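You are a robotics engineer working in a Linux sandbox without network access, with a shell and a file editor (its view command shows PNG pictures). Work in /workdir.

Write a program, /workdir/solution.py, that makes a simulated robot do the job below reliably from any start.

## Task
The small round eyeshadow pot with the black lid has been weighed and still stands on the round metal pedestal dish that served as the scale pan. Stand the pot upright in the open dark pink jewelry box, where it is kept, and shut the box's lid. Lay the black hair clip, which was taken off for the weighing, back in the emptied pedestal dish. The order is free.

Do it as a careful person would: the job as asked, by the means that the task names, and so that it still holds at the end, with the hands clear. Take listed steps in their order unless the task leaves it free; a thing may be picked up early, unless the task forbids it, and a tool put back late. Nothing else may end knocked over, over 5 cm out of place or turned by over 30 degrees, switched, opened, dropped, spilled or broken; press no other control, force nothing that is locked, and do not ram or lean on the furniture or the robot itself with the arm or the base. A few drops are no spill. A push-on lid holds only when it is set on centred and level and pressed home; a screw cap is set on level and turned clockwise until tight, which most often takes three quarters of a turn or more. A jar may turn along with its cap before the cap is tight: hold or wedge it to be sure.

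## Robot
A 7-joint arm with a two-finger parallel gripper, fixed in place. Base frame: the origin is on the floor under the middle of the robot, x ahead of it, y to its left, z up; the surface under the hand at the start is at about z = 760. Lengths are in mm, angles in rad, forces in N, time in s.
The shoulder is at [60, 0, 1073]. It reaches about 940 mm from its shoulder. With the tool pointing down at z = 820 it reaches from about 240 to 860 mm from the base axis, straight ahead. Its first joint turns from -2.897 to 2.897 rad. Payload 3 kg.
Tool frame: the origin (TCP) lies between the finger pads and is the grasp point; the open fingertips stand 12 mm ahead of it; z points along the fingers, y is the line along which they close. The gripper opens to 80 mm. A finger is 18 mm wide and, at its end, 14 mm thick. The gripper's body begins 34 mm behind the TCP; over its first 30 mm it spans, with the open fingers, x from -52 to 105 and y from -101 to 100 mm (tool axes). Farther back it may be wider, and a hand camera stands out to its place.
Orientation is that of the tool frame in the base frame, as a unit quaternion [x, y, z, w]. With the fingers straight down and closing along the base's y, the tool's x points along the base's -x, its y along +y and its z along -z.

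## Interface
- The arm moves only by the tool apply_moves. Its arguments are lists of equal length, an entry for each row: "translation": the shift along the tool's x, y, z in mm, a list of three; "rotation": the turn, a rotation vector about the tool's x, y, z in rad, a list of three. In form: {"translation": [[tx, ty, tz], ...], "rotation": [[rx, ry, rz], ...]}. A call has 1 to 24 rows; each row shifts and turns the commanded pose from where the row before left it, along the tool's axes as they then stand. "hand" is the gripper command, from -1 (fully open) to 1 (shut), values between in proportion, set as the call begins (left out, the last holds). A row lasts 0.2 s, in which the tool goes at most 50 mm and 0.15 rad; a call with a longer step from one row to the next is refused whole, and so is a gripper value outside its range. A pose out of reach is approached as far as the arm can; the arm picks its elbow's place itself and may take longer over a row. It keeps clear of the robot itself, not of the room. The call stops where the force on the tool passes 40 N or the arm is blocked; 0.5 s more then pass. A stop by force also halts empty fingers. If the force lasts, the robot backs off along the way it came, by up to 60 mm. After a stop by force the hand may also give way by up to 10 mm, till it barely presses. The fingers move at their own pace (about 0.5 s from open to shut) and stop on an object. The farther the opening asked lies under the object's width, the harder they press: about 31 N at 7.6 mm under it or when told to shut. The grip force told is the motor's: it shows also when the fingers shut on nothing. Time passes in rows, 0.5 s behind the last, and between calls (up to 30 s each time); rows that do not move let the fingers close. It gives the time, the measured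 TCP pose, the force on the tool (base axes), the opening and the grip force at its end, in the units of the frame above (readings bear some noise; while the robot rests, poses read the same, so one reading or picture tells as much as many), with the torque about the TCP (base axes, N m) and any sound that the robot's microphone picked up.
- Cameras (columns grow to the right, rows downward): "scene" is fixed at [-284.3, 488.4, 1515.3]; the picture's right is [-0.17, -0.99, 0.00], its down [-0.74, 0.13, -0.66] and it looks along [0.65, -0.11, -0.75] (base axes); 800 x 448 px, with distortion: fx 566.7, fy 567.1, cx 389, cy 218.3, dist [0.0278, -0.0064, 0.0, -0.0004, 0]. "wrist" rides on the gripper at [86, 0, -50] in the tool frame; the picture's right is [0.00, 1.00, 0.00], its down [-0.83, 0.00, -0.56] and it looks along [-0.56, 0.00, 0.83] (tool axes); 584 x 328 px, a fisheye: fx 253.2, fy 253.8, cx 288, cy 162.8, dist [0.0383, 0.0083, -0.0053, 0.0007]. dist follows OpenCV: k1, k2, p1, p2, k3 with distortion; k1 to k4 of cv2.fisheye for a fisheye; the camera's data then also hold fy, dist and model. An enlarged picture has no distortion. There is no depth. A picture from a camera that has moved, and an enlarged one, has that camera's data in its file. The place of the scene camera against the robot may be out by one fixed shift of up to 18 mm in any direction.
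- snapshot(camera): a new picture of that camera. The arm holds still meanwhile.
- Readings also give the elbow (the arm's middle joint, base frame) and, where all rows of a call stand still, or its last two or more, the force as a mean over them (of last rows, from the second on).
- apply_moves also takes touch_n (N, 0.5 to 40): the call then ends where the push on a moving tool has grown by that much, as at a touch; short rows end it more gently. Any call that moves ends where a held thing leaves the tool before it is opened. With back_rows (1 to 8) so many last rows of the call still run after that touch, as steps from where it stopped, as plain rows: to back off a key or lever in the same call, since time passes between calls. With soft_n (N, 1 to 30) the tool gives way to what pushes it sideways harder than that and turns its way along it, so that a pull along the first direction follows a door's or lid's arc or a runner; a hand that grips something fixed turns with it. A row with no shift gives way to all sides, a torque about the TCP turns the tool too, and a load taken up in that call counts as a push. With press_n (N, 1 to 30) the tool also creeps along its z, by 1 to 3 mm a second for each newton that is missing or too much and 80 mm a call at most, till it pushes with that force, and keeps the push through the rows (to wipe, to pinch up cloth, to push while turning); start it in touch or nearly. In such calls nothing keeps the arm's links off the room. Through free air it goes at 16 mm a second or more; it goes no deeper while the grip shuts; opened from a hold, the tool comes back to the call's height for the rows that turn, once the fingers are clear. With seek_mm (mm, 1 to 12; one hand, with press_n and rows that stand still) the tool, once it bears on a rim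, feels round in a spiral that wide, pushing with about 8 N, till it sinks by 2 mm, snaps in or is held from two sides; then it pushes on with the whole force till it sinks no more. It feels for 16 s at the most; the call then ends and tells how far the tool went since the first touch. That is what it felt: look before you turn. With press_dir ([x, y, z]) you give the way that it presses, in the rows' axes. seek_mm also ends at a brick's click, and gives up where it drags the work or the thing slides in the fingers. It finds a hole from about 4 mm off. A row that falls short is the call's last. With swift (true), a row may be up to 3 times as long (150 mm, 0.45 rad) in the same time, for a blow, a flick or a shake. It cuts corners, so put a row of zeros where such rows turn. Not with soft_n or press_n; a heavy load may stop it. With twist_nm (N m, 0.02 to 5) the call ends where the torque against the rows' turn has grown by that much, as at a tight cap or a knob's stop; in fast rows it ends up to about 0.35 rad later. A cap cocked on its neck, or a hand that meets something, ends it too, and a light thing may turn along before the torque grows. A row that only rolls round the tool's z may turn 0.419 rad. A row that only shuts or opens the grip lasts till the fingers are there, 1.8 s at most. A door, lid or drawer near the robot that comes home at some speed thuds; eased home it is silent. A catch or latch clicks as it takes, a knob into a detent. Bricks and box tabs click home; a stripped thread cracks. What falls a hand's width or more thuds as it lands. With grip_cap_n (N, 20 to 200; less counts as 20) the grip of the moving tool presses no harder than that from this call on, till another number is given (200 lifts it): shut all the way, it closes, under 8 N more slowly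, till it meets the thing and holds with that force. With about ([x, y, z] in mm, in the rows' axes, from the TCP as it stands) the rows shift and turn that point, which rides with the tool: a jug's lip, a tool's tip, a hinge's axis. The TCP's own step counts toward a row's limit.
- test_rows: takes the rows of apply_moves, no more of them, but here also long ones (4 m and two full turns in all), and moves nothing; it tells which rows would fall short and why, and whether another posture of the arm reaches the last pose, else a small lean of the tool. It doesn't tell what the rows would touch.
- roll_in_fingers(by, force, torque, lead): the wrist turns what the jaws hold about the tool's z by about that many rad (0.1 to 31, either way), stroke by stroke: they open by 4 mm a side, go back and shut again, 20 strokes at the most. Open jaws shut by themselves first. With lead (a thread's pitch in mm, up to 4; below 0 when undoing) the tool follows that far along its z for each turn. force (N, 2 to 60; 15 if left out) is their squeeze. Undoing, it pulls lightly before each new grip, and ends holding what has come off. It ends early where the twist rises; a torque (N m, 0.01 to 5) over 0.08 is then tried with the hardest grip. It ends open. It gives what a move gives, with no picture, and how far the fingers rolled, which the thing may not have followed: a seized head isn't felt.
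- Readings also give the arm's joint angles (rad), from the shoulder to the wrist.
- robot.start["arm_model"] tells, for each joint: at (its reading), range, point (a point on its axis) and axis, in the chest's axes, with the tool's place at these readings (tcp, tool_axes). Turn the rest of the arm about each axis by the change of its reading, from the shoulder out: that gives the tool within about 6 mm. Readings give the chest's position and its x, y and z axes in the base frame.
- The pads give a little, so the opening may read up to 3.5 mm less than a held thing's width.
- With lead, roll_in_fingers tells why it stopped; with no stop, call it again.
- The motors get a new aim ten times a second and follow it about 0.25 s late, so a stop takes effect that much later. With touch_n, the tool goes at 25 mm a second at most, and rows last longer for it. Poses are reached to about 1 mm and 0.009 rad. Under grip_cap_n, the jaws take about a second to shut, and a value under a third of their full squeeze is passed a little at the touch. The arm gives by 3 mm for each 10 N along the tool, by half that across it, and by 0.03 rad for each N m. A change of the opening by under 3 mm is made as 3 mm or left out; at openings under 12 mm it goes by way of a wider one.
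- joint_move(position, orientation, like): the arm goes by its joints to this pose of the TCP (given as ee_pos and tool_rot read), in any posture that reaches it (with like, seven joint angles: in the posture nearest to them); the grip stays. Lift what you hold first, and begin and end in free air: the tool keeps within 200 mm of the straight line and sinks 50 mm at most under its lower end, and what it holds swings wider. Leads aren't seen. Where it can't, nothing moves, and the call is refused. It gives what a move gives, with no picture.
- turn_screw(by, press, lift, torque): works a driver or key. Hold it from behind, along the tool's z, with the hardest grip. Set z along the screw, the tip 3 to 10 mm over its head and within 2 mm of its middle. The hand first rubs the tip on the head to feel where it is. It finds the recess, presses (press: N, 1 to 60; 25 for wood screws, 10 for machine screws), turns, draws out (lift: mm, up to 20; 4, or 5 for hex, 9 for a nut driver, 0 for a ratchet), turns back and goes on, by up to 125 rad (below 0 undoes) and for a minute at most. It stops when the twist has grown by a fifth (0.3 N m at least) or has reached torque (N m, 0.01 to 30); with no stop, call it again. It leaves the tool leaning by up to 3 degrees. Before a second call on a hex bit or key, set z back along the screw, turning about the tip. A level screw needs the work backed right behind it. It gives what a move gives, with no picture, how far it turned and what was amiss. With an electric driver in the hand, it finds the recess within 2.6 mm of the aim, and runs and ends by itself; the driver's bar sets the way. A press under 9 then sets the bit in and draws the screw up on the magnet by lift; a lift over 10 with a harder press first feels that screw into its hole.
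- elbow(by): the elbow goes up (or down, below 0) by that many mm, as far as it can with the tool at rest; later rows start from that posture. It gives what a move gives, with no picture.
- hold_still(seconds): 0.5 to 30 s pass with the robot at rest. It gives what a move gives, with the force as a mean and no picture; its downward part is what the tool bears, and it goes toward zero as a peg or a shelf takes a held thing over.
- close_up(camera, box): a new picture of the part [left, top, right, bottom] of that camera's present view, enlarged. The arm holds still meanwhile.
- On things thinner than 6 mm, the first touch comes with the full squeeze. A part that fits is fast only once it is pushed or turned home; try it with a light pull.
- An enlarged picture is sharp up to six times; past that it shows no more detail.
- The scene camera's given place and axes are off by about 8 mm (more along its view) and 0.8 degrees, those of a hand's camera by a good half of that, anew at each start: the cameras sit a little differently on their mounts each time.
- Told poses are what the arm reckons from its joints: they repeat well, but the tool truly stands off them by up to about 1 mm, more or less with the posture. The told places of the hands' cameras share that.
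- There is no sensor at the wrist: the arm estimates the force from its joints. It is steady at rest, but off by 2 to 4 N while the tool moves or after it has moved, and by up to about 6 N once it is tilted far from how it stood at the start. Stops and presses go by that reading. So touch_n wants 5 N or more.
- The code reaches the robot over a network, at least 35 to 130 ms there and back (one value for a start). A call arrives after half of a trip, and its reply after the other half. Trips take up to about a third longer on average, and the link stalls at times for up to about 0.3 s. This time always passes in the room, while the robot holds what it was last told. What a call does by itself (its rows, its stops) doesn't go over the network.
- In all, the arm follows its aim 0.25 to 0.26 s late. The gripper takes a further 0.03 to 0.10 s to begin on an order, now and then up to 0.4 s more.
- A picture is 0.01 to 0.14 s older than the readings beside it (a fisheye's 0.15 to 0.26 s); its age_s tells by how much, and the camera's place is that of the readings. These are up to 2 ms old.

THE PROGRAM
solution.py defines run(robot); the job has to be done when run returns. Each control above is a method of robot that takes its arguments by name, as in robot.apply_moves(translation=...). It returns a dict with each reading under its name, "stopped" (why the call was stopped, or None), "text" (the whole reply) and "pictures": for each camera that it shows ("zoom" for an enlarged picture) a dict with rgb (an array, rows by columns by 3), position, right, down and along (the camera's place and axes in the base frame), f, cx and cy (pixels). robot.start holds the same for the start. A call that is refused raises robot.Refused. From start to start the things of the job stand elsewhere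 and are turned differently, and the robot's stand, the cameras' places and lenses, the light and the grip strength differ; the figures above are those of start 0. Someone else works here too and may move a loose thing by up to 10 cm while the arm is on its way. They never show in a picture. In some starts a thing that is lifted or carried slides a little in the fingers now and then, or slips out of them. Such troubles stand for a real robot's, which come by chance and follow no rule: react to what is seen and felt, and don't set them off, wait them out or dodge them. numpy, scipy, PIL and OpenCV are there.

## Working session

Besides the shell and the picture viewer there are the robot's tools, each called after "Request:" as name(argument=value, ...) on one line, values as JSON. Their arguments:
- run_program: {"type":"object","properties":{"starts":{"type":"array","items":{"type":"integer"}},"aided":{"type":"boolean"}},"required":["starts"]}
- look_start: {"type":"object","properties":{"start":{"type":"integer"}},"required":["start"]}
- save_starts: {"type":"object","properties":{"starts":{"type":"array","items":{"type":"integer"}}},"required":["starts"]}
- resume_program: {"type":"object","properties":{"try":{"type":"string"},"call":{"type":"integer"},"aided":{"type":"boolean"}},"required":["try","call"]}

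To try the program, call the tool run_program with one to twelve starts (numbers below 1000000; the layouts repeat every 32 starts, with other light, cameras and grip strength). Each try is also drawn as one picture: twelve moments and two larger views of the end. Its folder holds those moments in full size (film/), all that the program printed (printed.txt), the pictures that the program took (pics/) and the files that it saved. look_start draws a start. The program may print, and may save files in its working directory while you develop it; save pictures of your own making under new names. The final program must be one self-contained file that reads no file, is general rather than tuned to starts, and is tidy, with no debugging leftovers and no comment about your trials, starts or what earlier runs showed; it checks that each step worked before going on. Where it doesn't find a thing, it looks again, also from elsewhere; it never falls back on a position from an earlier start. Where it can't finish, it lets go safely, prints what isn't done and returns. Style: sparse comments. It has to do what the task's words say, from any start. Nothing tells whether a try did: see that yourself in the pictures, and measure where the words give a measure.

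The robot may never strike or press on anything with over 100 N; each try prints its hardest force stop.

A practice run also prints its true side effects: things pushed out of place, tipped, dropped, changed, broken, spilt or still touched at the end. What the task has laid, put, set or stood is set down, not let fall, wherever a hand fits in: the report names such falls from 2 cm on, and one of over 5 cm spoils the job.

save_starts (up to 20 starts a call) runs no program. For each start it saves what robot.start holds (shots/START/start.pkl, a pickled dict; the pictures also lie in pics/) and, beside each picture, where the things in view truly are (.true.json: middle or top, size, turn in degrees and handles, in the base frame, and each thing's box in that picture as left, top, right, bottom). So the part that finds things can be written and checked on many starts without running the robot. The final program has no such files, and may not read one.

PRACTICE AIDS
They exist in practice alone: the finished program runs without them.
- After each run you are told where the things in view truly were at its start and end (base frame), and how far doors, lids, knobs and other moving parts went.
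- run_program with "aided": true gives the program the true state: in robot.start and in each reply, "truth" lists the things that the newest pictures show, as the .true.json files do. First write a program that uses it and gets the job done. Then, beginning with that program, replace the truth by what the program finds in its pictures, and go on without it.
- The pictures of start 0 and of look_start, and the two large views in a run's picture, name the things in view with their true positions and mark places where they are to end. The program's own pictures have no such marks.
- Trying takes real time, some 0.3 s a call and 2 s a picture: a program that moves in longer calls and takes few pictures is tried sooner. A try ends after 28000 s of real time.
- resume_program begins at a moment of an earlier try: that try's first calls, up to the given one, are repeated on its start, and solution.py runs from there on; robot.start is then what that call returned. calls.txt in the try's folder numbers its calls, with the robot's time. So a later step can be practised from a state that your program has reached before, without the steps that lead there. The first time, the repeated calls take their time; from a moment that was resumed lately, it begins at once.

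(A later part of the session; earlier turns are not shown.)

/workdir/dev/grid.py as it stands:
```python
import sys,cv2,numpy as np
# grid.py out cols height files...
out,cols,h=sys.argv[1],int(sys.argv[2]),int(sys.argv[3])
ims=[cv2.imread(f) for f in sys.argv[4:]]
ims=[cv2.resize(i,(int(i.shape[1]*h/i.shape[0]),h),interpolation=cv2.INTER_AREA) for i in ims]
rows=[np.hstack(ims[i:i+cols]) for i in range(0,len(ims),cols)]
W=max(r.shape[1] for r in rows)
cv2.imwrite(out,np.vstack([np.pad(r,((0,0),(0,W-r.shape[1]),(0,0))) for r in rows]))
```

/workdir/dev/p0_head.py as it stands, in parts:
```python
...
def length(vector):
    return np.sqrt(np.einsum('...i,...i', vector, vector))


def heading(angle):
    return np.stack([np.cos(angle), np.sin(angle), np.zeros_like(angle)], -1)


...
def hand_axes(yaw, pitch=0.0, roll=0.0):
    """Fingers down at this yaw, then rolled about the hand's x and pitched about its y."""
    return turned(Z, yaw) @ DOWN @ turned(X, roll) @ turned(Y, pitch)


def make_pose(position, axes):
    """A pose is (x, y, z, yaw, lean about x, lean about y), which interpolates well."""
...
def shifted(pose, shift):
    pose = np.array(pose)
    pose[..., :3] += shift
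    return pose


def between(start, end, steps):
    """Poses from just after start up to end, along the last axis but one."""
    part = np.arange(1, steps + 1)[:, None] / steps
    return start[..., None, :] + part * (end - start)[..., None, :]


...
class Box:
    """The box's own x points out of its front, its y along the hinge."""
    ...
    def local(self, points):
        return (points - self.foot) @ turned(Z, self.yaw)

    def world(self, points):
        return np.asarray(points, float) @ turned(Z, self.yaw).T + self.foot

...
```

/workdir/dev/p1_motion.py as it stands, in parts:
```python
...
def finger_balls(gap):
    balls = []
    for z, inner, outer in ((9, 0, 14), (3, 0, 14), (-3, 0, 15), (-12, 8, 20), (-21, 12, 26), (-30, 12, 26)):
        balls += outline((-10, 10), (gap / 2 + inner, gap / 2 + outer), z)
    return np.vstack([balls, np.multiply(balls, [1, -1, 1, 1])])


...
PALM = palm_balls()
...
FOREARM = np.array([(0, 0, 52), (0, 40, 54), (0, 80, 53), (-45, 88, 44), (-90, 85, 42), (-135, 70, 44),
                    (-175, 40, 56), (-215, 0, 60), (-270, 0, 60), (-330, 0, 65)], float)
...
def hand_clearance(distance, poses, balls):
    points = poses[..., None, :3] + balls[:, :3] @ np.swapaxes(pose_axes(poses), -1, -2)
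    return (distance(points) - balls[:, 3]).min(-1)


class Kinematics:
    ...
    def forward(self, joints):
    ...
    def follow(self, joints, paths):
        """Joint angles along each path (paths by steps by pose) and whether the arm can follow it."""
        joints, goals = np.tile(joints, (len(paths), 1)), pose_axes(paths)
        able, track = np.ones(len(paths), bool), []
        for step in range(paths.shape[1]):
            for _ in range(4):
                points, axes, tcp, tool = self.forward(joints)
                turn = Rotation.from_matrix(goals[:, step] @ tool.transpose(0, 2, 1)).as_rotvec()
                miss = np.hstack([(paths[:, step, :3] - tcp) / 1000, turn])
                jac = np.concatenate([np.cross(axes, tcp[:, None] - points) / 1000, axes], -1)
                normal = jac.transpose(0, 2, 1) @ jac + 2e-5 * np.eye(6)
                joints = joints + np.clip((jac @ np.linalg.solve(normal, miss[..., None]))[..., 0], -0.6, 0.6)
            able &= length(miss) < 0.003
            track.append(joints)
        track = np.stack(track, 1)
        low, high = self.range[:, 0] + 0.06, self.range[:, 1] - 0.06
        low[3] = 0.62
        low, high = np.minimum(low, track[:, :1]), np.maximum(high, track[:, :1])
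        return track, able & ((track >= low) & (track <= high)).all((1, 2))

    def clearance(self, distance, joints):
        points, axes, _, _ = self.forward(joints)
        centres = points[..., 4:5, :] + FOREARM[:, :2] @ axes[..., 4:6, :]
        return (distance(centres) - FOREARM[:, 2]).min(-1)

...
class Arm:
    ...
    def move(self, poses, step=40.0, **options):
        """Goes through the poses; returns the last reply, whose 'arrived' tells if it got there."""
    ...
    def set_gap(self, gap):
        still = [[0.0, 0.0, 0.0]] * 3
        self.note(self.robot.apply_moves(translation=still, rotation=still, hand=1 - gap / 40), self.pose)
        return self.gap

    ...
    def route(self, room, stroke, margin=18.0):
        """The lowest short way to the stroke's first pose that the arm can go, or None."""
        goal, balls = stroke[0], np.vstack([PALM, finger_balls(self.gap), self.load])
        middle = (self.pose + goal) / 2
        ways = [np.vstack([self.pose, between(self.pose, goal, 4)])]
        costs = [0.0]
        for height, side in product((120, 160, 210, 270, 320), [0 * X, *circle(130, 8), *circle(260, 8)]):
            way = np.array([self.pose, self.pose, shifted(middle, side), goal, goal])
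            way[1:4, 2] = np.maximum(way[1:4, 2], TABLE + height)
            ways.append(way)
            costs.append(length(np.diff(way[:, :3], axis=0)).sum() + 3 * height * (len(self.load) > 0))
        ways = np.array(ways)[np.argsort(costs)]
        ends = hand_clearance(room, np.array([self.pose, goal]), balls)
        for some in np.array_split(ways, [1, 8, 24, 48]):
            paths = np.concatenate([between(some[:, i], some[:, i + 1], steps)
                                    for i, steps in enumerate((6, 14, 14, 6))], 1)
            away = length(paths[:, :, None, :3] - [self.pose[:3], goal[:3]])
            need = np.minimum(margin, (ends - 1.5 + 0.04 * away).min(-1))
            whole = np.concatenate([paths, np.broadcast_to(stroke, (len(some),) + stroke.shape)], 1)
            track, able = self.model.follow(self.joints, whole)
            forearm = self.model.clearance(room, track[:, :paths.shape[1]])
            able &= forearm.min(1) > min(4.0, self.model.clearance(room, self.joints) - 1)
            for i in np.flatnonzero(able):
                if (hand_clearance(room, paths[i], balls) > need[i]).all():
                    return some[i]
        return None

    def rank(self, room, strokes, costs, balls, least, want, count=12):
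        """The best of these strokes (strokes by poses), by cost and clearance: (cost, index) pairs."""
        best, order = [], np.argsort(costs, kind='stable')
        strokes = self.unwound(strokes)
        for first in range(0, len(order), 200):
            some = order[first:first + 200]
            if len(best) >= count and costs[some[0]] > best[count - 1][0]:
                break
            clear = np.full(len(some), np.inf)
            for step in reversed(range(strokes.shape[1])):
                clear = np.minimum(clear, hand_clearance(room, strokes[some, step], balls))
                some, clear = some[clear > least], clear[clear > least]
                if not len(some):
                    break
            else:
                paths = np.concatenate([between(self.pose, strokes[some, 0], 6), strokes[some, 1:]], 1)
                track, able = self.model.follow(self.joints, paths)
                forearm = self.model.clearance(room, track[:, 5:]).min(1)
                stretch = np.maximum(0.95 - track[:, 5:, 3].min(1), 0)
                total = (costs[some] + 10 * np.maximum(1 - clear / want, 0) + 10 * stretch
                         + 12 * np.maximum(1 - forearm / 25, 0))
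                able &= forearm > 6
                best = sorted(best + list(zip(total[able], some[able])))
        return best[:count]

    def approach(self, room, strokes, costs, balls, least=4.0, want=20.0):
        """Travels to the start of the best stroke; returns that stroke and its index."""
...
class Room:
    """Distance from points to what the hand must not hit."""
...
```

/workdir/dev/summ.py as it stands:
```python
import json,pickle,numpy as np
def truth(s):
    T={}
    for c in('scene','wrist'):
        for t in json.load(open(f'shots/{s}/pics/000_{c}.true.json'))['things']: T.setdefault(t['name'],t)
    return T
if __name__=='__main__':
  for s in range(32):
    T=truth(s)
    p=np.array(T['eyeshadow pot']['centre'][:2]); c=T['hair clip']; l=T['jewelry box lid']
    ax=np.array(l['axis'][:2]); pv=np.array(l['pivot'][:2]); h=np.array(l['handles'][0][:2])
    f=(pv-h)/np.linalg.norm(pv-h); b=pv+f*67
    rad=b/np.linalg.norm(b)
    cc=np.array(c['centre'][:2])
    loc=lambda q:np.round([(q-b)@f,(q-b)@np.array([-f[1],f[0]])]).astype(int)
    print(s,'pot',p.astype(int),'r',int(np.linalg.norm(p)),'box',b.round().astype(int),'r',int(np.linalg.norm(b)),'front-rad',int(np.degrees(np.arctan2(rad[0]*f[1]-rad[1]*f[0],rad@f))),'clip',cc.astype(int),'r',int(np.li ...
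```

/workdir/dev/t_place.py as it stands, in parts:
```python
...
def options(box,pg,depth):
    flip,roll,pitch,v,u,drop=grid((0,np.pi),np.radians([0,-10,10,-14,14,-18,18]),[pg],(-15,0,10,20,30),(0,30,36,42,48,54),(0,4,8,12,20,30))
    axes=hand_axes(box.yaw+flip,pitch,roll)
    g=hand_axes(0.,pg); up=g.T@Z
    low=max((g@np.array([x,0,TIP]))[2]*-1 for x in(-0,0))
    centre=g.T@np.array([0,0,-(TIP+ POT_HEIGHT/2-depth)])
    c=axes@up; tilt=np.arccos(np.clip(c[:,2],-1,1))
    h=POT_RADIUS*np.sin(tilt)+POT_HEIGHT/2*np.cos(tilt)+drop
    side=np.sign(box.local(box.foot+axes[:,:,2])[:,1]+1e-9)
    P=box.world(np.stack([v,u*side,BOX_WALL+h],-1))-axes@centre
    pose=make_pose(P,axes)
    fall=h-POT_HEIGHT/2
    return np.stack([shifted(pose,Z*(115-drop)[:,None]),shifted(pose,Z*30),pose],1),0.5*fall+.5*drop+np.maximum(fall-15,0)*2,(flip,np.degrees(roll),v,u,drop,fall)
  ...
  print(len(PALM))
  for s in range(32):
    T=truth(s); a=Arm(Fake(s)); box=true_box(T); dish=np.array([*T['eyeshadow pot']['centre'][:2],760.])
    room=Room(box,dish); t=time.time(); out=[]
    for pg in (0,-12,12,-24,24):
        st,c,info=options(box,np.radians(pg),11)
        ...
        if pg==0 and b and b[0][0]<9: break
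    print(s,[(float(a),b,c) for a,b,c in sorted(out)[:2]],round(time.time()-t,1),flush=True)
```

```bash
cd /workdir; cat > dev/aid.py <<'E'
def things(r):
    return {a['name']: a for a in r['truth']}
def extra(r):
    return [l for l in r['text'].split('\n') if not l.startswith(('t:','ee_pos','tool_rot','ft_','finger_','joint angles','elbow','chest','joints allow'))]
def true_box(T):
    l=T['jewelry box lid']
    if 'case' in T:
        ax=np.array(l['axis']); pv=np.array(l['pivot']); c=np.array(T['case']['top']); c[2]=760
        return Box(c,np.radians(T['case']['yaw']-90),np.radians(l['now']))
    ax=np.array(l['axis']); ax/=np.linalg.norm(ax); f=np.cross(Z,ax)
    pv=np.array(l['pivot']); c=pv+f*67; c[2]=760
    return Box(c,np.arctan2(f[1],f[0]),np.radians(l['now']))
E
cat dev/p0_head.py dev/p1_motion.py dev/aid.py - > solution.py <<'E'
def run(robot):
    a = Arm(robot); T = things(robot.start); box = true_box(T)
    dish = np.array([*T['eyeshadow pot']['centre'][:2],760.])
    room = Room(box, dish)
    print(box, T['jewelry box lid']['axis'])
    a.set_gap(30)
    balls = np.vstack([PALM, finger_balls(30)])
    def probe(name, start, d, n):
        st = np.array([[shifted(start, Z*110), start]])
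        try:
            s,_ = a.approach(room, st, np.zeros(1), balls, least=0)
        except Trouble as e:
            print(name, e); return
        pred,_ = a.model.follow(a.joints, between(s[0], s[1], 4)[None])
        a.move(s[1]); print(name, 'joint pred err', np.round(pred[0,-1]-a.joints,2), np.round(a.joints,2))
        r = robot.hold_still(seconds=.5); f0 = np.array(r['ft_force']); t0 = things(r)['jewelry box lid']
        for i in range(1, n):
            r = a.move(shifted(s[1], d*i)); t = things(r)['jewelry box lid']
            df = np.array(r['ft_force'])-f0
            moved = t['handles'] != t0['handles'] or t['now'] != t0['now']
            if length(df) > 5.5 or moved or not r['arrived']:
                print('  contact at', i, np.round(box.local(a.position),1), 'hand clr', round(hand_clearance(room, make_pose(a.position,a.axes), balls),1), 'arm clr', round(a.model.clearance(room, a.joints),1), np.round(df,1), moved, t['now'], extra(r))
                break
        else: print('  none', round(hand_clearance(room, a.pose, balls),1), round(a.model.clearance(room, a.joints),1))
        a.move([s[1], s[0]])
    W = lambda v,u,z,roll,pitch=0: make_pose(box.world([v,u,z]), hand_axes(box.yaw+np.pi, np.radians(pitch), np.radians(roll)))
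    fwd = heading(box.yaw); side = np.cross(Z, fwd)
    if T['case']['yaw'] == -95:
        probe('flat', W(10,0,57,0), -Z*1., 14)
        sgn = np.sign(box.local(box.foot+hand_axes(box.yaw+np.pi,0,np.radians(18))[:,2])[1])
        probe('roll18 down', W(5,42*sgn,36,18), -Z*1., 16)
        probe('roll18 far wall', W(5,44*sgn,38,18), -side*sgn*1., 20)
        probe('pitch', W(10,42*sgn,42,18,-12), -Z*1., 20)
    else:
        probe('forearm a', W(35,0,75,0), -fwd*2., 25)
        probe('forearm b', W(30,0,110,0), -Z*3., 18)
E
sed -i 's/print(name, e); return/print(name, e); return/' solution.py
```

```text
(no output)
```

Request:
run_program(starts=[9], aided=true)

```text
start 9: the program ran to its end; ended at 46 s after 47 calls; force stops 1, the hardest at 40 N; side effects: case is still touched; picture: runs/008_start9/film.png
truly, at the start (base frame, mm): eyeshadow pot middle [573.0, 40.0, 844.0], turned -90.0 degrees; case top [448.0, 412.0, 765.0], turned -95.0 degrees; jewelry box lid middle [534.0, 405.0, 910.0], turned to 100.0 degrees (shut 0.0, open 100.0); hair clip middle [457.0, 201.0, 764.0], turned 114.0 degrees; clip stand top [573.0, 40.0, 834.0], turned -90.0 degrees; jewelry box middle [445.0, 412.0, 802.0], turned -95.0 degrees; black hair clip arm middle [457.0, 201.0, 766.0], turned to -0.0 degrees (shut 0.0, open 24.0)
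truly, at the end (base frame, mm): jewelry box lid middle [535.0, 406.0, 910.0], turned to 100.0 degrees (shut 0.0, open 100.0); jewelry box middle [445.0, 414.0, 802.0], turned -95.0 degrees; pedestal dish middle [573.0, 40.0, 807.0], turned -90.0 degrees; eyeshadow pot lid middle [573.0, 40.0, 854.0], turned -90.0 degrees; brush washing bowl middle [833.0, 410.0, 786.0], turned -90.0 degrees; bangle middle [793.0, 170.0, 765.0], turned -90.0 degrees
truly, parts that move: jewelry box lid turns from 0 (shut) to 100 (open) degrees: 100 at the start, 100 to 100 on the way, 100 at the end; black hair clip arm turns from 0 (shut) to 24 (open) degrees: -0 at the start, -0 to -0 on the way, -0 at the end
Box(foot=array([448., 412., 760.]), yaw=np.float64(-3.2288591161895095), lid=np.float64(1.7453292519943295)) [0.08, 1.0, 0.0]
flat joint pred err [-0.03 -0.    0.03  0.   -0.02 -0.    0.02] [ 0.84  0.46 -0.01  2.18  0.01  0.51  0.91]
  contact at 7 [ 9.8 -0.2 50.8] hand clr -0.2 arm clr 107.7 [-4.8 -5.3 12. ] False 100.0 []
roll18 down joint pred err [ 0.01 -0.   -0.01  0.    0.01  0.   -0.01] [ 0.87  0.53 -0.06  2.08 -0.23  0.8   1.09]
  contact at 3 [ 4.8 41.6 33.4] hand clr 0.8 arm clr 89.0 [-1.3  0.3 11.9] False 100.0 []
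roll18 far wall joint pred err [-0.02 -0.    0.02  0.   -0.02  0.    0.01] [ 0.89  0.52 -0.07  2.09 -0.22  0.8   1.08]
  contact at 13 [ 5.  31.4 37.9] hand clr -2.2 arm clr 90.9 [0.  0.  2.6] True 100.0 []
pitch joint pred err [ 0.    0.   -0.01  0.    0.   -0.   -0.  ] [ 0.95  0.48 -0.1   2.17 -0.49  0.69  1.33]
  contact at 7 [10.5 41.6 36.4] hand clr -0.7 arm clr 109.2 [-1.7  1.1 12.1] False 100.0 []
```

```bash
cd /workdir; tail -5 runs/008_start9/calls.txt; ls runs/008_start9/film; python3 dev/grid.py dev/g.png 2 400 $(ls runs/008_start9/film/* | tail -2)
```

```text
43 42.5 s apply_moves
44 43.3 s apply_moves
45 44.2 s apply_moves
46 45.0 s apply_moves
47 45.7 s apply_moves
00_0s.png
01_5s.png
02_11s.png
03_11s.png
04_17s.png
05_22s.png
06_27s.png
07_33s.png
08_38s.png
09_38s.png
10_44s.png
11_46s.png
```

View /workdir/dev/g.png

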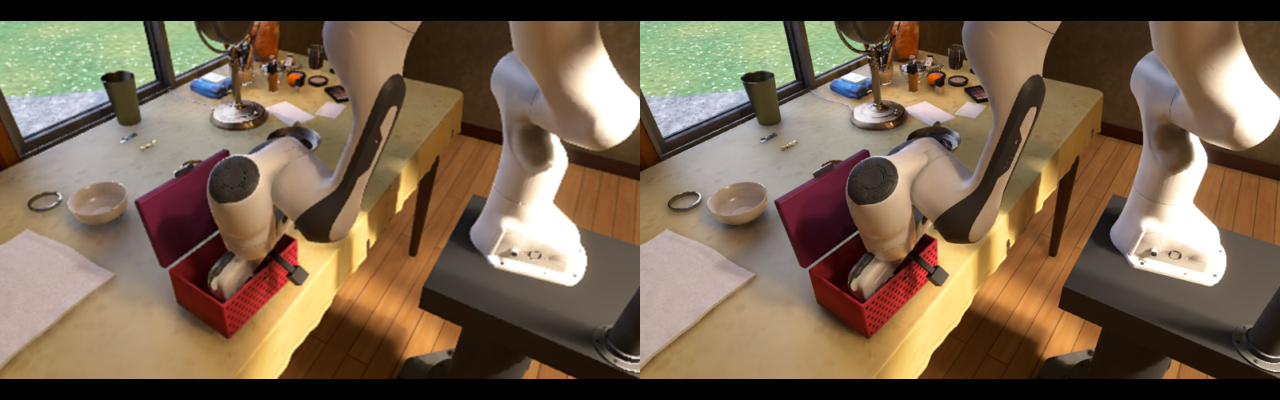

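```bash
cd /workdir; cat dev/p0_head.py dev/p1_motion.py dev/aid.py - > solution.py <<'E'
def run(robot):
    r = robot.start
    print(r['text'], r['stopped'])
    R = Rotation.from_quat(r['tool_rot']).as_matrix()
    for d in (2, 2, 2, 10, 30):
        r = robot.apply_moves(translation=[(R.T@Z*d).tolist()], rotation=[[0,0,0]])
        print(r['ee_pos'], r['ft_force'], r['stopped'], extra(r))
E
```

```text
(no output)
```

Request:
resume_program(try="runs/008_start9", call=47, aided=true)

```text
start 9: the program ran to its end; ended at 50 s after 5 calls; force stops 1, the hardest at 40 N; side effects: none; picture: runs/009_start9/film.png
truly, at the start (base frame, mm): eyeshadow pot middle [573.0, 40.0, 844.0], turned -90.0 degrees; case top [448.0, 412.0, 765.0], turned -95.0 degrees; jewelry box lid middle [534.0, 405.0, 910.0], turned to 100.0 degrees (shut 0.0, open 100.0); hair clip middle [457.0, 201.0, 764.0], turned 114.0 degrees; clip stand top [573.0, 40.0, 834.0], turned -90.0 degrees; jewelry box middle [445.0, 412.0, 802.0], turned -95.0 degrees; black hair clip arm middle [457.0, 201.0, 766.0], turned to -0.0 degrees (shut 0.0, open 24.0)
truly, at the end (base frame, mm): case top [448.0, 414.0, 765.0], turned -95.0 degrees; jewelry box lid middle [535.0, 406.0, 910.0], turned to 100.0 degrees (shut 0.0, open 100.0); hair clip middle [457.0, 201.0, 764.0], turned 114.0 degrees; clip stand top [573.0, 40.0, 834.0], turned -90.0 degrees; jewelry box middle [445.0, 414.0, 802.0], turned -95.0 degrees; black hair clip arm middle [457.0, 201.0, 766.0], turned to -0.0 degrees (shut 0.0, open 24.0); eyeshadow pot lid middle [573.0, 40.0, 854.0], turned -90.0 degrees; pedestal dish middle [573.0, 40.0, 807.0], turned -90.0 degrees; brush washing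 bowl middle [833.0, 410.0, 786.0], turned -90.0 degrees; bangle middle [793.0, 170.0, 765.0], turned -90.0 degrees
truly, parts that move: jewelry box lid turns from 0 (shut) to 100 (open) degrees: 100 at the start, 100 to 100 on the way, 100 at the end; black hair clip arm turns from 0 (shut) to 24 (open) degrees: -0 at the start, -0 to -0 on the way, -0 at the end
t: 45.7
ee_pos: [433.1, 371.6, 796.5]
tool_rot: [0.028, 0.982, -0.165, 0.093]
ft_force: [-0.7, 1.9, 2.3]
ft_torque: [-0.4, 0.01, 0.04]
finger_gap: 30.1
finger_force: 0.1
joint angles: [0.955, 0.494, -0.099, 2.162, -0.492, 0.693, 1.333]
elbow: [194.9, 175.9, 1312.0]
joints allow a turn about the tool's z of: [1.745, -5.236]
chest position: [-0.1, 0.0, 1073.0]
chest axes: [[1.0, 0.0, 0.0001], [0.0, 1.0, 0.0], [-0.0001, 0.0, 1.0]]
stops so far: 1, the hardest at 40 N
stopped in row 1: the force on the tool passed its limit at 40 N (the readings are from after the stop); the commanded pose is now the measured one stopped in row 1: the force on the tool passed its limit at 40 N (the readings are from after the stop); the commanded pose is now the measured one
[433.9, 371.9, 798.2] [0.0, 1.4, -1.0] None ['stops so far: 1, the hardest at 40 N']
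[433.7, 371.8, 800.2] [-0.6, 0.0, -1.8] None ['stops so far: 1, the hardest at 40 N']
[433.5, 371.8, 802.2] [-0.8, -0.4, -2.9] None ['stops so far: 1, the hardest at 40 N']
[433.2, 371.6, 812.3] [0.0, 0.0, -1.0] None ['stops so far: 1, the hardest at 40 N']
[433.7, 371.3, 842.5] [-0.4, 0.0, -0.5] None ['stops so far: 1, the hardest at 40 N']
```

```bash
cd /workdir; cp runs/008_start9/solution.py solution.py
```

```text
(no output)
```

Request:
run_program(starts=[25,13,26], aided=true)

```text
start 25: the program ran to its end; ended at 51 s after 51 calls; force stops 0; side effects: none; picture: runs/010_start25/film.png
truly, at the start (base frame, mm): eyeshadow pot middle [420.0, 414.0, 844.0], turned -45.0 degrees; case top [72.0, 593.0, 765.0], turned 168.0 degrees; jewelry box lid middle [54.0, 508.0, 910.0], turned to 100.0 degrees (shut 0.0, open 100.0); hair clip middle [259.0, 414.0, 764.0], turned -135.0 degrees; clip stand top [420.0, 414.0, 834.0], turned -45.0 degrees; jewelry box middle [73.0, 595.0, 802.0], turned 168.0 degrees
truly, at the end (base frame, mm): eyeshadow pot middle [420.0, 414.0, 844.0], turned -45.0 degrees; case top [72.0, 593.0, 765.0], turned 168.0 degrees; jewelry box lid middle [54.0, 508.0, 910.0], turned to 100.0 degrees (shut 0.0, open 100.0); hair clip middle [259.0, 414.0, 764.0], turned -135.0 degrees; clip stand top [420.0, 414.0, 834.0], turned -45.0 degrees; jewelry box middle [73.0, 595.0, 802.0], turned 168.0 degrees; black hair clip arm middle [259.0, 414.0, 766.0], turned to -0.0 degrees (shut 0.0, open 24.0); brush washing bowl middle [342.0, 860.0, 786.0], turned -45.0 degrees; eyeshadow pot lid middle [420.0, 414.0, 854.0], turned -45.0 degrees; pedestal dish middle [420.0, 414.0, 807.0], turned -45.0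 degrees
truly, parts that move: jewelry box lid turns from 0 (shut) to 100 (open) degrees: 100 at the start, 100 to 100 on the way, 100 at the end; black hair clip arm turns from 0 (shut) to 24 (open) degrees: -0 at the start, -0 to -0 on the way, -0 at the end
Box(foot=array([ 72., 593., 760.]), yaw=np.float64(1.361356816555577), lid=np.float64(1.7453292519943295)) [0.98, -0.21, 0.0]
forearm a joint pred err [ 0.   -0.   -0.    0.   -0.   -0.01 -0.  ] [ 1.41  0.57  0.13  1.91 -0.12  0.67 -2.88]
  none 7.5 -3.3
forearm b joint pred err [-0.01 -0.    0.01  0.   -0.01 -0.    0.01] [ 1.38  0.5   0.17  1.94 -0.12  0.72 -2.88]
  none 9.8 -5.1

start 13: the program ran to its end; ended at 50 s after 51 calls; force stops 0; side effects: none; picture: runs/010_start13/film.png
truly, at the start (base frame, mm): eyeshadow pot middle [421.0, 414.0, 844.0], turned -45.0 degrees; case top [129.0, 639.0, 765.0], turned 95.0 degrees; jewelry box lid middle [43.0, 632.0, 910.0], turned to 100.0 degrees (shut 0.0, open 100.0); hair clip middle [282.0, 391.0, 764.0], turned 40.0 degrees; clip stand top [421.0, 414.0, 834.0], turned -45.0 degrees; eyeshadow pot lid middle [421.0, 414.0, 854.0], turned -45.0 degrees; pedestal dish middle [421.0, 414.0, 807.0], turned -45.0 degrees; black hair clip arm middle [282.0, 391.0, 766.0], turned to -0.0 degrees (shut 0.0, open 24.0)
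truly, at the end (base frame, mm): eyeshadow pot middle [421.0, 414.0, 844.0], turned -45.0 degrees; case top [129.0, 639.0, 765.0], turned 95.0 degrees; jewelry box lid middle [43.0, 632.0, 910.0], turned to 100.0 degrees (shut 0.0, open 100.0); hair clip middle [282.0, 391.0, 764.0], turned 40.0 degrees; clip stand top [421.0, 414.0, 834.0], turned -45.0 degrees; jewelry box middle [132.0, 639.0, 802.0], turned 95.0 degrees; brush washing bowl middle [343.0, 859.0, 786.0], turned -45.0 degrees; black hair clip arm middle [282.0, 391.0, 766.0], turned to -0.0 degrees (shut 0.0, open 24.0); eyeshadow pot lid middle [421.0, 414.0, 854.0], turned -45.0 degrees; pedestal dish middle [421.0, 414.0, 807.0], turned -45.0 degrees; bangle middle [484.0, 661.0, 765.0], turned -45.0 degrees
truly, parts that move: jewelry box lid turns from 0 (shut) to 100 (open) degrees: 100 at the start, 100 to 100 on the way, 100 at the end; black hair clip arm turns from 0 (shut) to 24 (open) degrees: -0 at the start, -0 to -0 on the way, -0 at the end
Box(foot=array([129., 639., 760.]), yaw=np.float64(0.08726646259971647), lid=np.float64(1.7453292519943295)) [0.08, -1.0, 0.0]
forearm a joint pred err [-0.01  0.    0.01 -0.   -0.01  0.    0.  ] [ 1.19  0.64  0.24  1.81 -0.22  0.72 -1.68]
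  none 7.5 13.5
forearm b joint pred err [ 0.01  0.   -0.02 -0.    0.01 -0.   -0.01] [ 1.16  0.57  0.28  1.82 -0.22  0.77 -1.67]
  none 8.0 7.7

start 26: the program crashed; ended at 1 s after 1 calls; force stops 0; side effects: none; picture: runs/010_start26/film.png
truly, at the start (base frame, mm): eyeshadow pot middle [590.0, -42.0, 844.0], turned -90.0 degrees; jewelry box lid middle [512.0, 401.0, 910.0], turned to 100.0 degrees (shut 0.0, open 100.0); hair clip middle [492.0, 277.0, 764.0], turned 30.0 degrees; clip stand top [590.0, -42.0, 834.0], turned -90.0 degrees; black hair clip arm middle [492.0, 277.0, 766.0], turned to -0.0 degrees (shut 0.0, open 24.0); jewelry box middle [599.0, 422.0, 802.0], turned 104.0 degrees
truly, at the end (base frame, mm): eyeshadow pot middle [590.0, -42.0, 844.0], turned -90.0 degrees; jewelry box lid middle [512.0, 401.0, 910.0], turned to 100.0 degrees (shut 0.0, open 100.0); hair clip middle [492.0, 277.0, 764.0], turned 30.0 degrees; clip stand top [590.0, -42.0, 834.0], turned -90.0 degrees; black hair clip arm middle [492.0, 277.0, 766.0], turned to -0.0 degrees (shut 0.0, open 24.0); jewelry box middle [599.0, 422.0, 802.0], turned 104.0 degrees
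truly, parts that move: jewelry box lid turns from 0 (shut) to 100 (open) degrees: 100 at the start, 100 to 100 on the way, 100 at the end; black hair clip arm turns from 0 (shut) to 24 (open) degrees: -0 at the start, -0 to -0 on the way, -0 at the end
Box(foot=array([596.1924107 , 420.45799429, 760.        ]), yaw=np.float64(0.2328138131067343), lid=np.float64(1.7453292519943295)) [0.23, -0.97, 0.0]
Traceback (most recent call last):
  File "solution.py", line 406, in run
    if T['case']['yaw'] == -95:
       ~^^^^^^^^
KeyError: 'case'
```

```bash
cd /workdir; python3 - <<'E'
s=open('solution.py').read()
s=s.replace("T['case']['yaw'] == -95","False")
s=s.replace("        probe('forearm a', W(35,0,75,0), -fwd*2., 25)\n","")
s=s.replace("probe('forearm b', W(30,0,110,0), -Z*3., 18)","probe('forearm c', W(45,0,62,0,4), -fwd*3., 18)\n        probe('forearm d', W(45,35,75,12,4), -fwd*3., 18)")
s=s.replace("st = np.array([[shifted(start, Z*110), start]])","st = np.array([[shifted(start, Z*110+fwd*30), start]])")
s=s.replace("    print(box, T['jewelry box lid']['axis'])\n","")
open('solution.py','w').write(s)
E
```

```text
(no output)
```

Request:
run_program(starts=[25,13], aided=true)

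```text
start 25: the program ran to its end; ended at 1 s after 1 calls; force stops 0; side effects: none; picture: runs/011_start25/film.png
truly, at the start (base frame, mm): eyeshadow pot middle [420.0, 414.0, 844.0], turned -45.0 degrees; case top [72.0, 593.0, 765.0], turned 168.0 degrees; jewelry box lid middle [54.0, 508.0, 910.0], turned to 100.0 degrees (shut 0.0, open 100.0); hair clip middle [259.0, 414.0, 764.0], turned -135.0 degrees; clip stand top [420.0, 414.0, 834.0], turned -45.0 degrees; jewelry box middle [73.0, 595.0, 802.0], turned 168.0 degrees
truly, at the end (base frame, mm): eyeshadow pot middle [420.0, 414.0, 844.0], turned -45.0 degrees; case top [72.0, 593.0, 765.0], turned 168.0 degrees; jewelry box lid middle [54.0, 508.0, 910.0], turned to 100.0 degrees (shut 0.0, open 100.0); hair clip middle [259.0, 414.0, 764.0], turned -135.0 degrees; clip stand top [420.0, 414.0, 834.0], turned -45.0 degrees; jewelry box middle [73.0, 595.0, 802.0], turned 168.0 degrees
truly, parts that move: jewelry box lid turns from 0 (shut) to 100 (open) degrees: 100 at the start, 100 to 100 on the way, 100 at the end
forearm c there is no clear way for the hand
forearm d there is no clear way for the hand

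start 13: the program ran to its end; ended at 13 s after 7 calls; force stops 3, the hardest at 112 N; side effects: case is still touched; picture: runs/011_start13/film.png
truly, at the start (base frame, mm): eyeshadow pot middle [421.0, 414.0, 844.0], turned -45.0 degrees; case top [129.0, 639.0, 765.0], turned 95.0 degrees; jewelry box lid middle [43.0, 632.0, 910.0], turned to 100.0 degrees (shut 0.0, open 100.0); hair clip middle [282.0, 391.0, 764.0], turned 40.0 degrees; clip stand top [421.0, 414.0, 834.0], turned -45.0 degrees; eyeshadow pot lid middle [421.0, 414.0, 854.0], turned -45.0 degrees; pedestal dish middle [421.0, 414.0, 807.0], turned -45.0 degrees; black hair clip arm middle [282.0, 391.0, 766.0], turned to -0.0 degrees (shut 0.0, open 24.0)
truly, at the end (base frame, mm): eyeshadow pot middle [421.0, 414.0, 844.0], turned -45.0 degrees; jewelry box lid middle [43.0, 632.0, 910.0], turned to 100.0 degrees (shut 0.0, open 100.0); hair clip middle [282.0, 391.0, 764.0], turned 40.0 degrees; clip stand top [421.0, 414.0, 834.0], turned -45.0 degrees; jewelry box middle [132.0, 639.0, 802.0], turned 95.0 degrees; brush washing bowl middle [343.0, 859.0, 786.0], turned -45.0 degrees; black hair clip arm middle [282.0, 391.0, 766.0], turned to -0.0 degrees (shut 0.0, open 24.0); eyeshadow pot lid middle [421.0, 414.0, 854.0], turned -45.0 degrees; pedestal dish middle [421.0, 414.0, 807.0], turned -45.0 degrees; face cloth middle [136.0, 1054.0, 763.0], its own corners [[-54.0, 1042.0, 764.0], [140.0, 869.0, 763.0], [317.0, 1063.0, 763.0], [124.0, 1236.0, 765.0]], 100% lying open; bangle middle [421.0, 993.0, 765.0], turned -45.0 degrees
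truly, parts that move: jewelry box lid turns from 0 (shut) to 100 (open) degrees: 100 at the start, 100 to 100 on the way, 100 at the end; black hair clip arm turns from 0 (shut) to 24 (open) degrees: -0 at the start, -0 to -0 on the way, -0 at the end
forearm c joint pred err [ 0.02  0.06 -0.02  0.   -0.02 -0.06  0.03] [ 1.15  0.61  0.26  1.8  -0.32  0.75 -1.62]
  contact at 1 [51.8  3.4 95.8] hand clr -0.6 arm clr 37.8 [-0.1  0.5  1. ] True 100.0 ['stops so far: 2, the hardest at 112 N', 'stopped in row 1: the force on the tool passed its limit at 68 N (the readings are from after the stop); the commanded pose is now the measured one']
forearm d there is no clear way for the hand
```

```bash
cd /workdir; sed -i 's/able &= forearm > 6/able \&= forearm > 3/; s/min(4.0, self.model.clearance/min(2.0, self.model.clearance/' dev/p1_motion.py
python3 - <<'E'
s=open('/workdir/dev/t_place.py').read()
s=s.replace("(-15,0,10,20,30),(0,30,36,42,48,54),(0,4,8,12,20,30))","(-30,-15,0,10,20,30),(0,30,36,42,48),(0,3,6,9,12,16,22,30))")
s=s.replace("np.radians([0,-10,10,-14,14,-18,18])","np.radians([0,-10,10,-14,14,-18,18,-21,21])")
s=s.replace("(0,-12,12,-24,24)","(0,-7,7,-14,14,-21,21,-28,28,35)").replace("for s in range(32)","for s in (0,2,3,4,10,15,18,19,20,29)")
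s=s.replace("sorted(out)[:2]","sorted(out)[:3]")
open('/workdir/dev/t_place.py','w').write(s)
E
python3 dev/t_place.py
```

```text
414
0 [(10.8, 7, [3.1, 18.0, 20.0, 42.0, 3.0, 9.3]), (13.2, -7, [3.1, -14.0, 20.0, 36.0, 9.0, 14.1]), (13.3, 0, [3.1, 18.0, 20.0, 42.0, 0.0, 6.3])] 6.9
2 [(14.7, -14, [3.1, 18.0, 0.0, 42.0, 6.0, 12.3]), (17.5, -7, [3.1, 14.0, 20.0, 36.0, 9.0, 14.1]), (17.9, -21, [3.1, 18.0, -15.0, 42.0, 9.0, 15.3])] 8.5
3 [(14.4, 7, [3.1, 18.0, 30.0, 42.0, 3.0, 9.3]), (23.3, 14, [3.1, 18.0, 30.0, 42.0, 6.0, 12.3]), (55.2, 21, [3.1, 10.0, 30.0, 36.0, 22.0, 25.7])] 10.7
4 [(62.0, 14, [0.0, 0.0, 20.0, 0.0, 30.0, 30.0]), (64.4, 7, [0.0, 0.0, 30.0, 0.0, 30.0, 30.0]), (72.9, 21, [0.0, -10.0, 10.0, 30.0, 30.0, 33.7])] 12.0
10 [(20.3, -7, [3.1, 14.0, 10.0, 36.0, 9.0, 14.1]), (21.6, -14, [3.1, -14.0, 0.0, 36.0, 9.0, 14.1]), (23.7, -21, [3.1, -21.0, -15.0, 48.0, 9.0, 16.2])] 9.9
15 [(18.9, -14, [3.1, 18.0, 0.0, 42.0, 6.0, 12.3]), (19.5, -21, [3.1, 18.0, -15.0, 42.0, 9.0, 15.3]), (20.9, -7, [3.1, 14.0, 20.0, 36.0, 9.0, 14.1])] 10.6
18 [(54.7, 14, [3.1, 10.0, 30.0, 30.0, 22.0, 25.7]), (64.4, 7, [0.0, 0.0, 30.0, 30.0, 30.0, 30.0]), (72.9, 21, [0.0, -10.0, 10.0, 36.0, 30.0, 33.7])] 11.1
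19 [(18.1, -7, [3.1, 14.0, 20.0, 36.0, 9.0, 14.1]), (18.7, -14, [3.1, 14.0, 0.0, 36.0, 9.0, 14.1]), (22.2, -21, [3.1, -18.0, -15.0, 42.0, 9.0, 15.3])] 10.1
20 [(24.2, -21, [3.1, 14.0, 0.0, 36.0, 12.0, 17.1]), (26.5, -7, [3.1, -14.0, 20.0, 42.0, 9.0, 14.1]), (28.9, -14, [3.1, -14.0, -15.0, 36.0, 9.0, 14.1])] 9.8
29 [(48.2, -14, [3.1, 14.0, 0.0, 30.0, 16.0, 21.1]), (50.2, -21, [3.1, 21.0, -15.0, 48.0, 16.0, 23.2]), (58.3, -7, [3.1, -10.0, -15.0, 36.0, 22.0, 25.7])] 11.5
```

```bash
cd /workdir; python3 - <<'E'
s=open('dev/p1_motion.py').read()
old=s[s.index("                normal = jac.transpose"):s.index("    def clearance(self")]
new='''                jac[:, 6] *= np.where(self.held_back(joints, jac, miss), 0, 1)[:, None]
                joints = joints + np.clip(self.least_step(jac, miss), -0.6, 0.6)
                joints[:, 6] = np.clip(joints[:, 6], *self.range[6])
            able &= length(miss) < 0.003
            track.append(joints)
        track = np.stack(track, 1)[..., :6]
        low, high = self.range[:6, 0] + 0.06, self.range[:6, 1] - 0.06
        low[3] = 0.62
        low, high = np.minimum(low, track[:, :1]), np.maximum(high, track[:, :1])
        return track, able & ((track >= low) & (track <= high)).all((1, 2))

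'''
print(old)
E
cat dev/p0_head.py dev/p1_motion.py dev/aid.py - > solution.py <<'E'
def run(robot):
    a = Arm(robot); T = things(robot.start); box = true_box(T)
    dish = np.array([*T['eyeshadow pot']['centre'][:2],760.])
    room = Room(box, dish)
    a.set_gap(0)
    balls = np.vstack([PALM, finger_balls(0)])
    W = lambda v,u,z,roll,pitch=0: make_pose(box.world([v,u,z]), hand_axes(box.yaw+np.pi, np.radians(pitch), np.radians(roll)))
    if abs(box.foot[0]-198) < 8:
        p = W(10,0,170,0)
        for sgn in (1,):
            q = p.copy(); q[3] += .7
            s,_ = a.approach(room, q[None,None], np.zeros(1), balls)
            print(np.round(a.joints,2), a.pose)
            for i in range(12):
                q = a.pose.copy(); q[3] -= .1
                r = a.move(q); print(np.round(a.joints,2), np.round(a.pose[3],2), r['arrived'], extra(r), r["joints allow a turn about the tool's z of"])
        return
    for roll in (0, 14):
        st = np.array([[W(20,0,z,roll,pi) for z in (190,160,130,100,72)] for pi in range(-4,-26,-3)])
        try:
            s,k = a.approach(room, st, np.arange(len(st))*30., balls, least=3)
        except Trouble as e:
            print(e); continue
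        r = a.move(s[1:], step=12)
        r = robot.hold_still(seconds=.5); f0 = np.array(r['ft_force']); t0 = things(r)['jewelry box lid']
        for i in range(1, 30):
            nxt = W(20-i,0,72,roll,-4-3*k+i*.5)
            if hand_clearance(room, nxt, balls) < 2: print('hand limit'); break
            r = a.move(nxt); t = things(r)['jewelry box lid']
            df = np.array(r['ft_force'])-f0
            moved = t['handles'] != t0['handles'] or t['now'] != t0['now']
            if length(df) > 7 or moved or not r['arrived']: print('contact', np.round(df,1), moved, extra(r)); break
        pts, ax, _, _ = a.model.forward(a.joints)
        c = pts[4] + FOREARM[:, :2] @ ax[4:6]
        print(roll, i, 'hand', round(hand_clearance(room, a.pose, balls),1), 'arm', np.round(room(c)-FOREARM[:,2]))
        a.move(s[-1], step=5); a.move(s[::-1], step=15)
E
```

```text
                normal = jac.transpose(0, 2, 1) @ jac + 2e-5 * np.eye(6)
                joints = joints + np.clip((jac @ np.linalg.solve(normal, miss[..., None]))[..., 0], -0.6, 0.6)
            able &= length(miss) < 0.003
            track.append(joints)
        track = np.stack(track, 1)
        low, high = self.range[:, 0] + 0.06, self.range[:, 1] - 0.06
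        low[3] = 0.62
        low, high = np.minimum(low, track[:, :1]), np.maximum(high, track[:, :1])
        return track, able & ((track >= low) & (track <= high)).all((1, 2))
```

Request:
run_program(starts=[4,15,29], aided=true)

```text
start 4: the program ran to its end; ended at 16 s after 14 calls; force stops 0; side effects: none; picture: runs/012_start4/film.png
truly, at the start (base frame, mm): eyeshadow pot middle [445.0, 431.0, 844.0], turned -45.0 degrees; case top [196.0, 700.0, 765.0], turned -139.0 degrees; jewelry box lid middle [254.0, 635.0, 910.0], turned to 100.0 degrees (shut 0.0, open 100.0); hair clip middle [413.0, 280.0, 764.0], turned -41.0 degrees; clip stand top [445.0, 431.0, 834.0], turned -45.0 degrees; eyeshadow pot lid middle [445.0, 431.0, 854.0], turned -45.0 degrees; pedestal dish middle [445.0, 431.0, 807.0], turned -45.0 degrees; black hair clip arm middle [413.0, 280.0, 766.0], turned to -0.0 degrees (shut 0.0, open 24.0)
truly, at the end (base frame, mm): case top [196.0, 700.0, 765.0], turned -139.0 degrees; jewelry box lid middle [254.0, 635.0, 910.0], turned to 100.0 degrees (shut 0.0, open 100.0); hair clip middle [413.0, 280.0, 764.0], turned -41.0 degrees; jewelry box middle [194.0, 702.0, 802.0], turned -139.0 degrees; brush washing bowl middle [367.0, 876.0, 786.0], turned -45.0 degrees; face cloth middle [171.0, 1018.0, 763.0], its own corners [[-19.0, 1007.0, 764.0], [175.0, 834.0, 763.0], [352.0, 1027.0, 763.0], [159.0, 1200.0, 765.0]], 100% lying open; bangle middle [508.0, 678.0, 765.0], turned -45.0 degrees; pedestal dish middle [445.0, 431.0, 807.0], turned -45.0 degrees; bangle middle [444.0, 1011.0, 765.0], turned -45.0 degrees
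truly, parts that move: jewelry box lid turns from 0 (shut) to 100 (open) degrees: 100 at the start, 100 to 100 on the way, 100 at the end; black hair clip arm turns from 0 (shut) to 24 (open) degrees: -0 at the start, -0 to -0 on the way, -0 at the end
[ 1.34  0.67  0.07  1.45 -0.06  1.02  1.57] [ 1.89439410e+02  7.07547096e+02  9.30000000e+02 -1.55211333e-01
  0.00000000e+00  0.00000000e+00]
[ 1.35  0.67  0.05  1.45 -0.04  1.02  1.67] -0.26 True [] [0.524, -5.76]
[ 1.36  0.67  0.04  1.45 -0.03  1.02  1.76] -0.36 True [] [0.349, -5.76]
[ 1.38  0.67  0.02  1.45 -0.02  1.02  1.85] -0.46 True [] [0.349, -5.934]
[ 1.39  0.67  0.    1.45 -0.    1.02  1.95] -0.56 True [] [0.175, -5.934]
[ 1.4   0.67 -0.01  1.45  0.01  1.02  2.05] -0.66 True [] [0.175, -6.109]
[ 1.53  0.68 -0.18  1.45  0.13  1.02  2.07] -0.75 True [] [0.0, -6.109]
[ 1.72  0.72 -0.44  1.44  0.33  1.05  2.07] -0.85 True [] [0.0, -6.283]
[ 1.89  0.8  -0.68  1.43  0.53  1.1   2.08] -0.96 True [] [0.0, -6.283]
[ 2.03  0.92 -0.92  1.41  0.75  1.18  2.07] -1.05 True [] [0.0, -6.109]
[ 2.16  1.11 -1.21  1.39  1.04  1.34  2.07] -1.15 True [] [0.0, -6.109]
[ 2.21  1.49 -1.63  1.36  1.51  1.65  2.07] -1.23 True [] [0.0, -5.76]
[ 2.21  1.49 -1.63  1.37  1.51  1.65  2.07] -1.23 False ['out of reach, approached as far as the arm can: row 1 (row 1: joint 7 at its end (1 is at the shoulder); short by 0.0 mm and 0.105 rad)'] [0.0, -5.76]

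start 15: the program ran to its end; ended at 29 s after 21 calls; force stops 0; side effects: none; picture: runs/012_start15/film.png
truly, at the start (base frame, mm): eyeshadow pot middle [443.0, 391.0, 844.0], turned -45.0 degrees; case top [207.0, 715.0, 765.0], turned 169.0 degrees; jewelry box lid middle [191.0, 630.0, 910.0], turned to 100.0 degrees (shut 0.0, open 100.0); hair clip middle [161.0, 571.0, 764.0], turned -26.0 degrees; clip stand top [443.0, 391.0, 834.0], turned -45.0 degrees; eyeshadow pot lid middle [443.0, 391.0, 854.0], turned -45.0 degrees; pedestal dish middle [443.0, 391.0, 807.0], turned -45.0 degrees; black hair clip arm middle [161.0, 571.0, 766.0], turned to -0.0 degrees (shut 0.0, open 24.0); mirror head middle [738.0, 574.0, 1088.0], turned to -0.0 degrees (shut 0.0, open 180.0)
truly, at the end (base frame, mm): eyeshadow pot middle [443.0, 391.0, 844.0], turned -45.0 degrees; case top [207.0, 715.0, 765.0], turned 169.0 degrees; jewelry box lid middle [192.0, 634.0, 911.0], turned to 96.7 degrees (shut 0.0, open 100.0); hair clip middle [161.0, 571.0, 764.0], turned -26.0 degrees; clip stand top [443.0, 391.0, 834.0], turned -45.0 degrees; jewelry box middle [208.0, 718.0, 802.0], turned 169.0 degrees; brush washing bowl middle [366.0, 837.0, 786.0], turned -45.0 degrees; black hair clip arm middle [161.0, 571.0, 766.0], turned to -0.0 degrees (shut 0.0, open 24.0); bangle middle [507.0, 639.0, 765.0], turned -45.0 degrees; face cloth middle [136.0, 1054.0, 763.0], its own corners [[-54.0, 1042.0, 764.0], [140.0, 869.0, 763.0], [317.0, 1063.0, 763.0], [124.0, 1236.0, 765.0]], 100% lying open; bangle middle [443.0, 971.0, 765.0], turned -45.0 degrees; eyeshadow pot lid middle [443.0, 391.0, 854.0], turned -45.0 degrees; pedestal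 dish middle [443.0, 391.0, 807.0], turned -45.0 degrees
truly, parts that move: jewelry box lid turns from 0 (shut) to 100 (open) degrees: 100 at the start, 96.7 to 100 on the way, 96.7 at the end; black hair clip arm turns from 0 (shut) to 24 (open) degrees: -0 at the start, -0 to -0 on the way, -0 at the end; mirror head turns from 0 (shut) to 180 (open) degrees: -0 at the start, -0 to -0 on the way, -0 at the end; gold hair clip arm turns from 0 (shut) to 24 (open) degrees: -0 at the start, -0 to -0 on the way, -0 at the end
contact [1.  0.3 0.5] True []
0 14 hand 20.1 arm [ -9. -13.   4.  45.  83. 119. 142. 174. 228. 282.]
there is no clear way for the hand

start 29: the program ran to its end; ended at 2 s after 1 calls; force stops 0; side effects: none; picture: runs/012_start29/film.png
truly, at the start (base frame, mm): eyeshadow pot middle [492.0, 413.0, 844.0], turned -45.0 degrees; case top [99.0, 790.0, 765.0], turned 117.0 degrees; jewelry box lid middle [22.0, 751.0, 910.0], turned to 100.0 degrees (shut 0.0, open 100.0); hair clip middle [323.0, 349.0, 764.0], turned 149.0 degrees; clip stand top [492.0, 413.0, 834.0], turned -45.0 degrees
truly, at the end (base frame, mm): eyeshadow pot middle [492.0, 413.0, 844.0], turned -45.0 degrees; case top [99.0, 790.0, 765.0], turned 117.0 degrees; jewelry box lid middle [22.0, 751.0, 910.0], turned to 100.0 degrees (shut 0.0, open 100.0); hair clip middle [323.0, 349.0, 764.0], turned 149.0 degrees; clip stand top [492.0, 413.0, 834.0], turned -45.0 degrees
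truly, parts that move: jewelry box lid turns from 0 (shut) to 100 (open) degrees: 100 at the start, 100 to 100 on the way, 100 at the end
there is no clear way for the hand
there is no clear way for the hand
```

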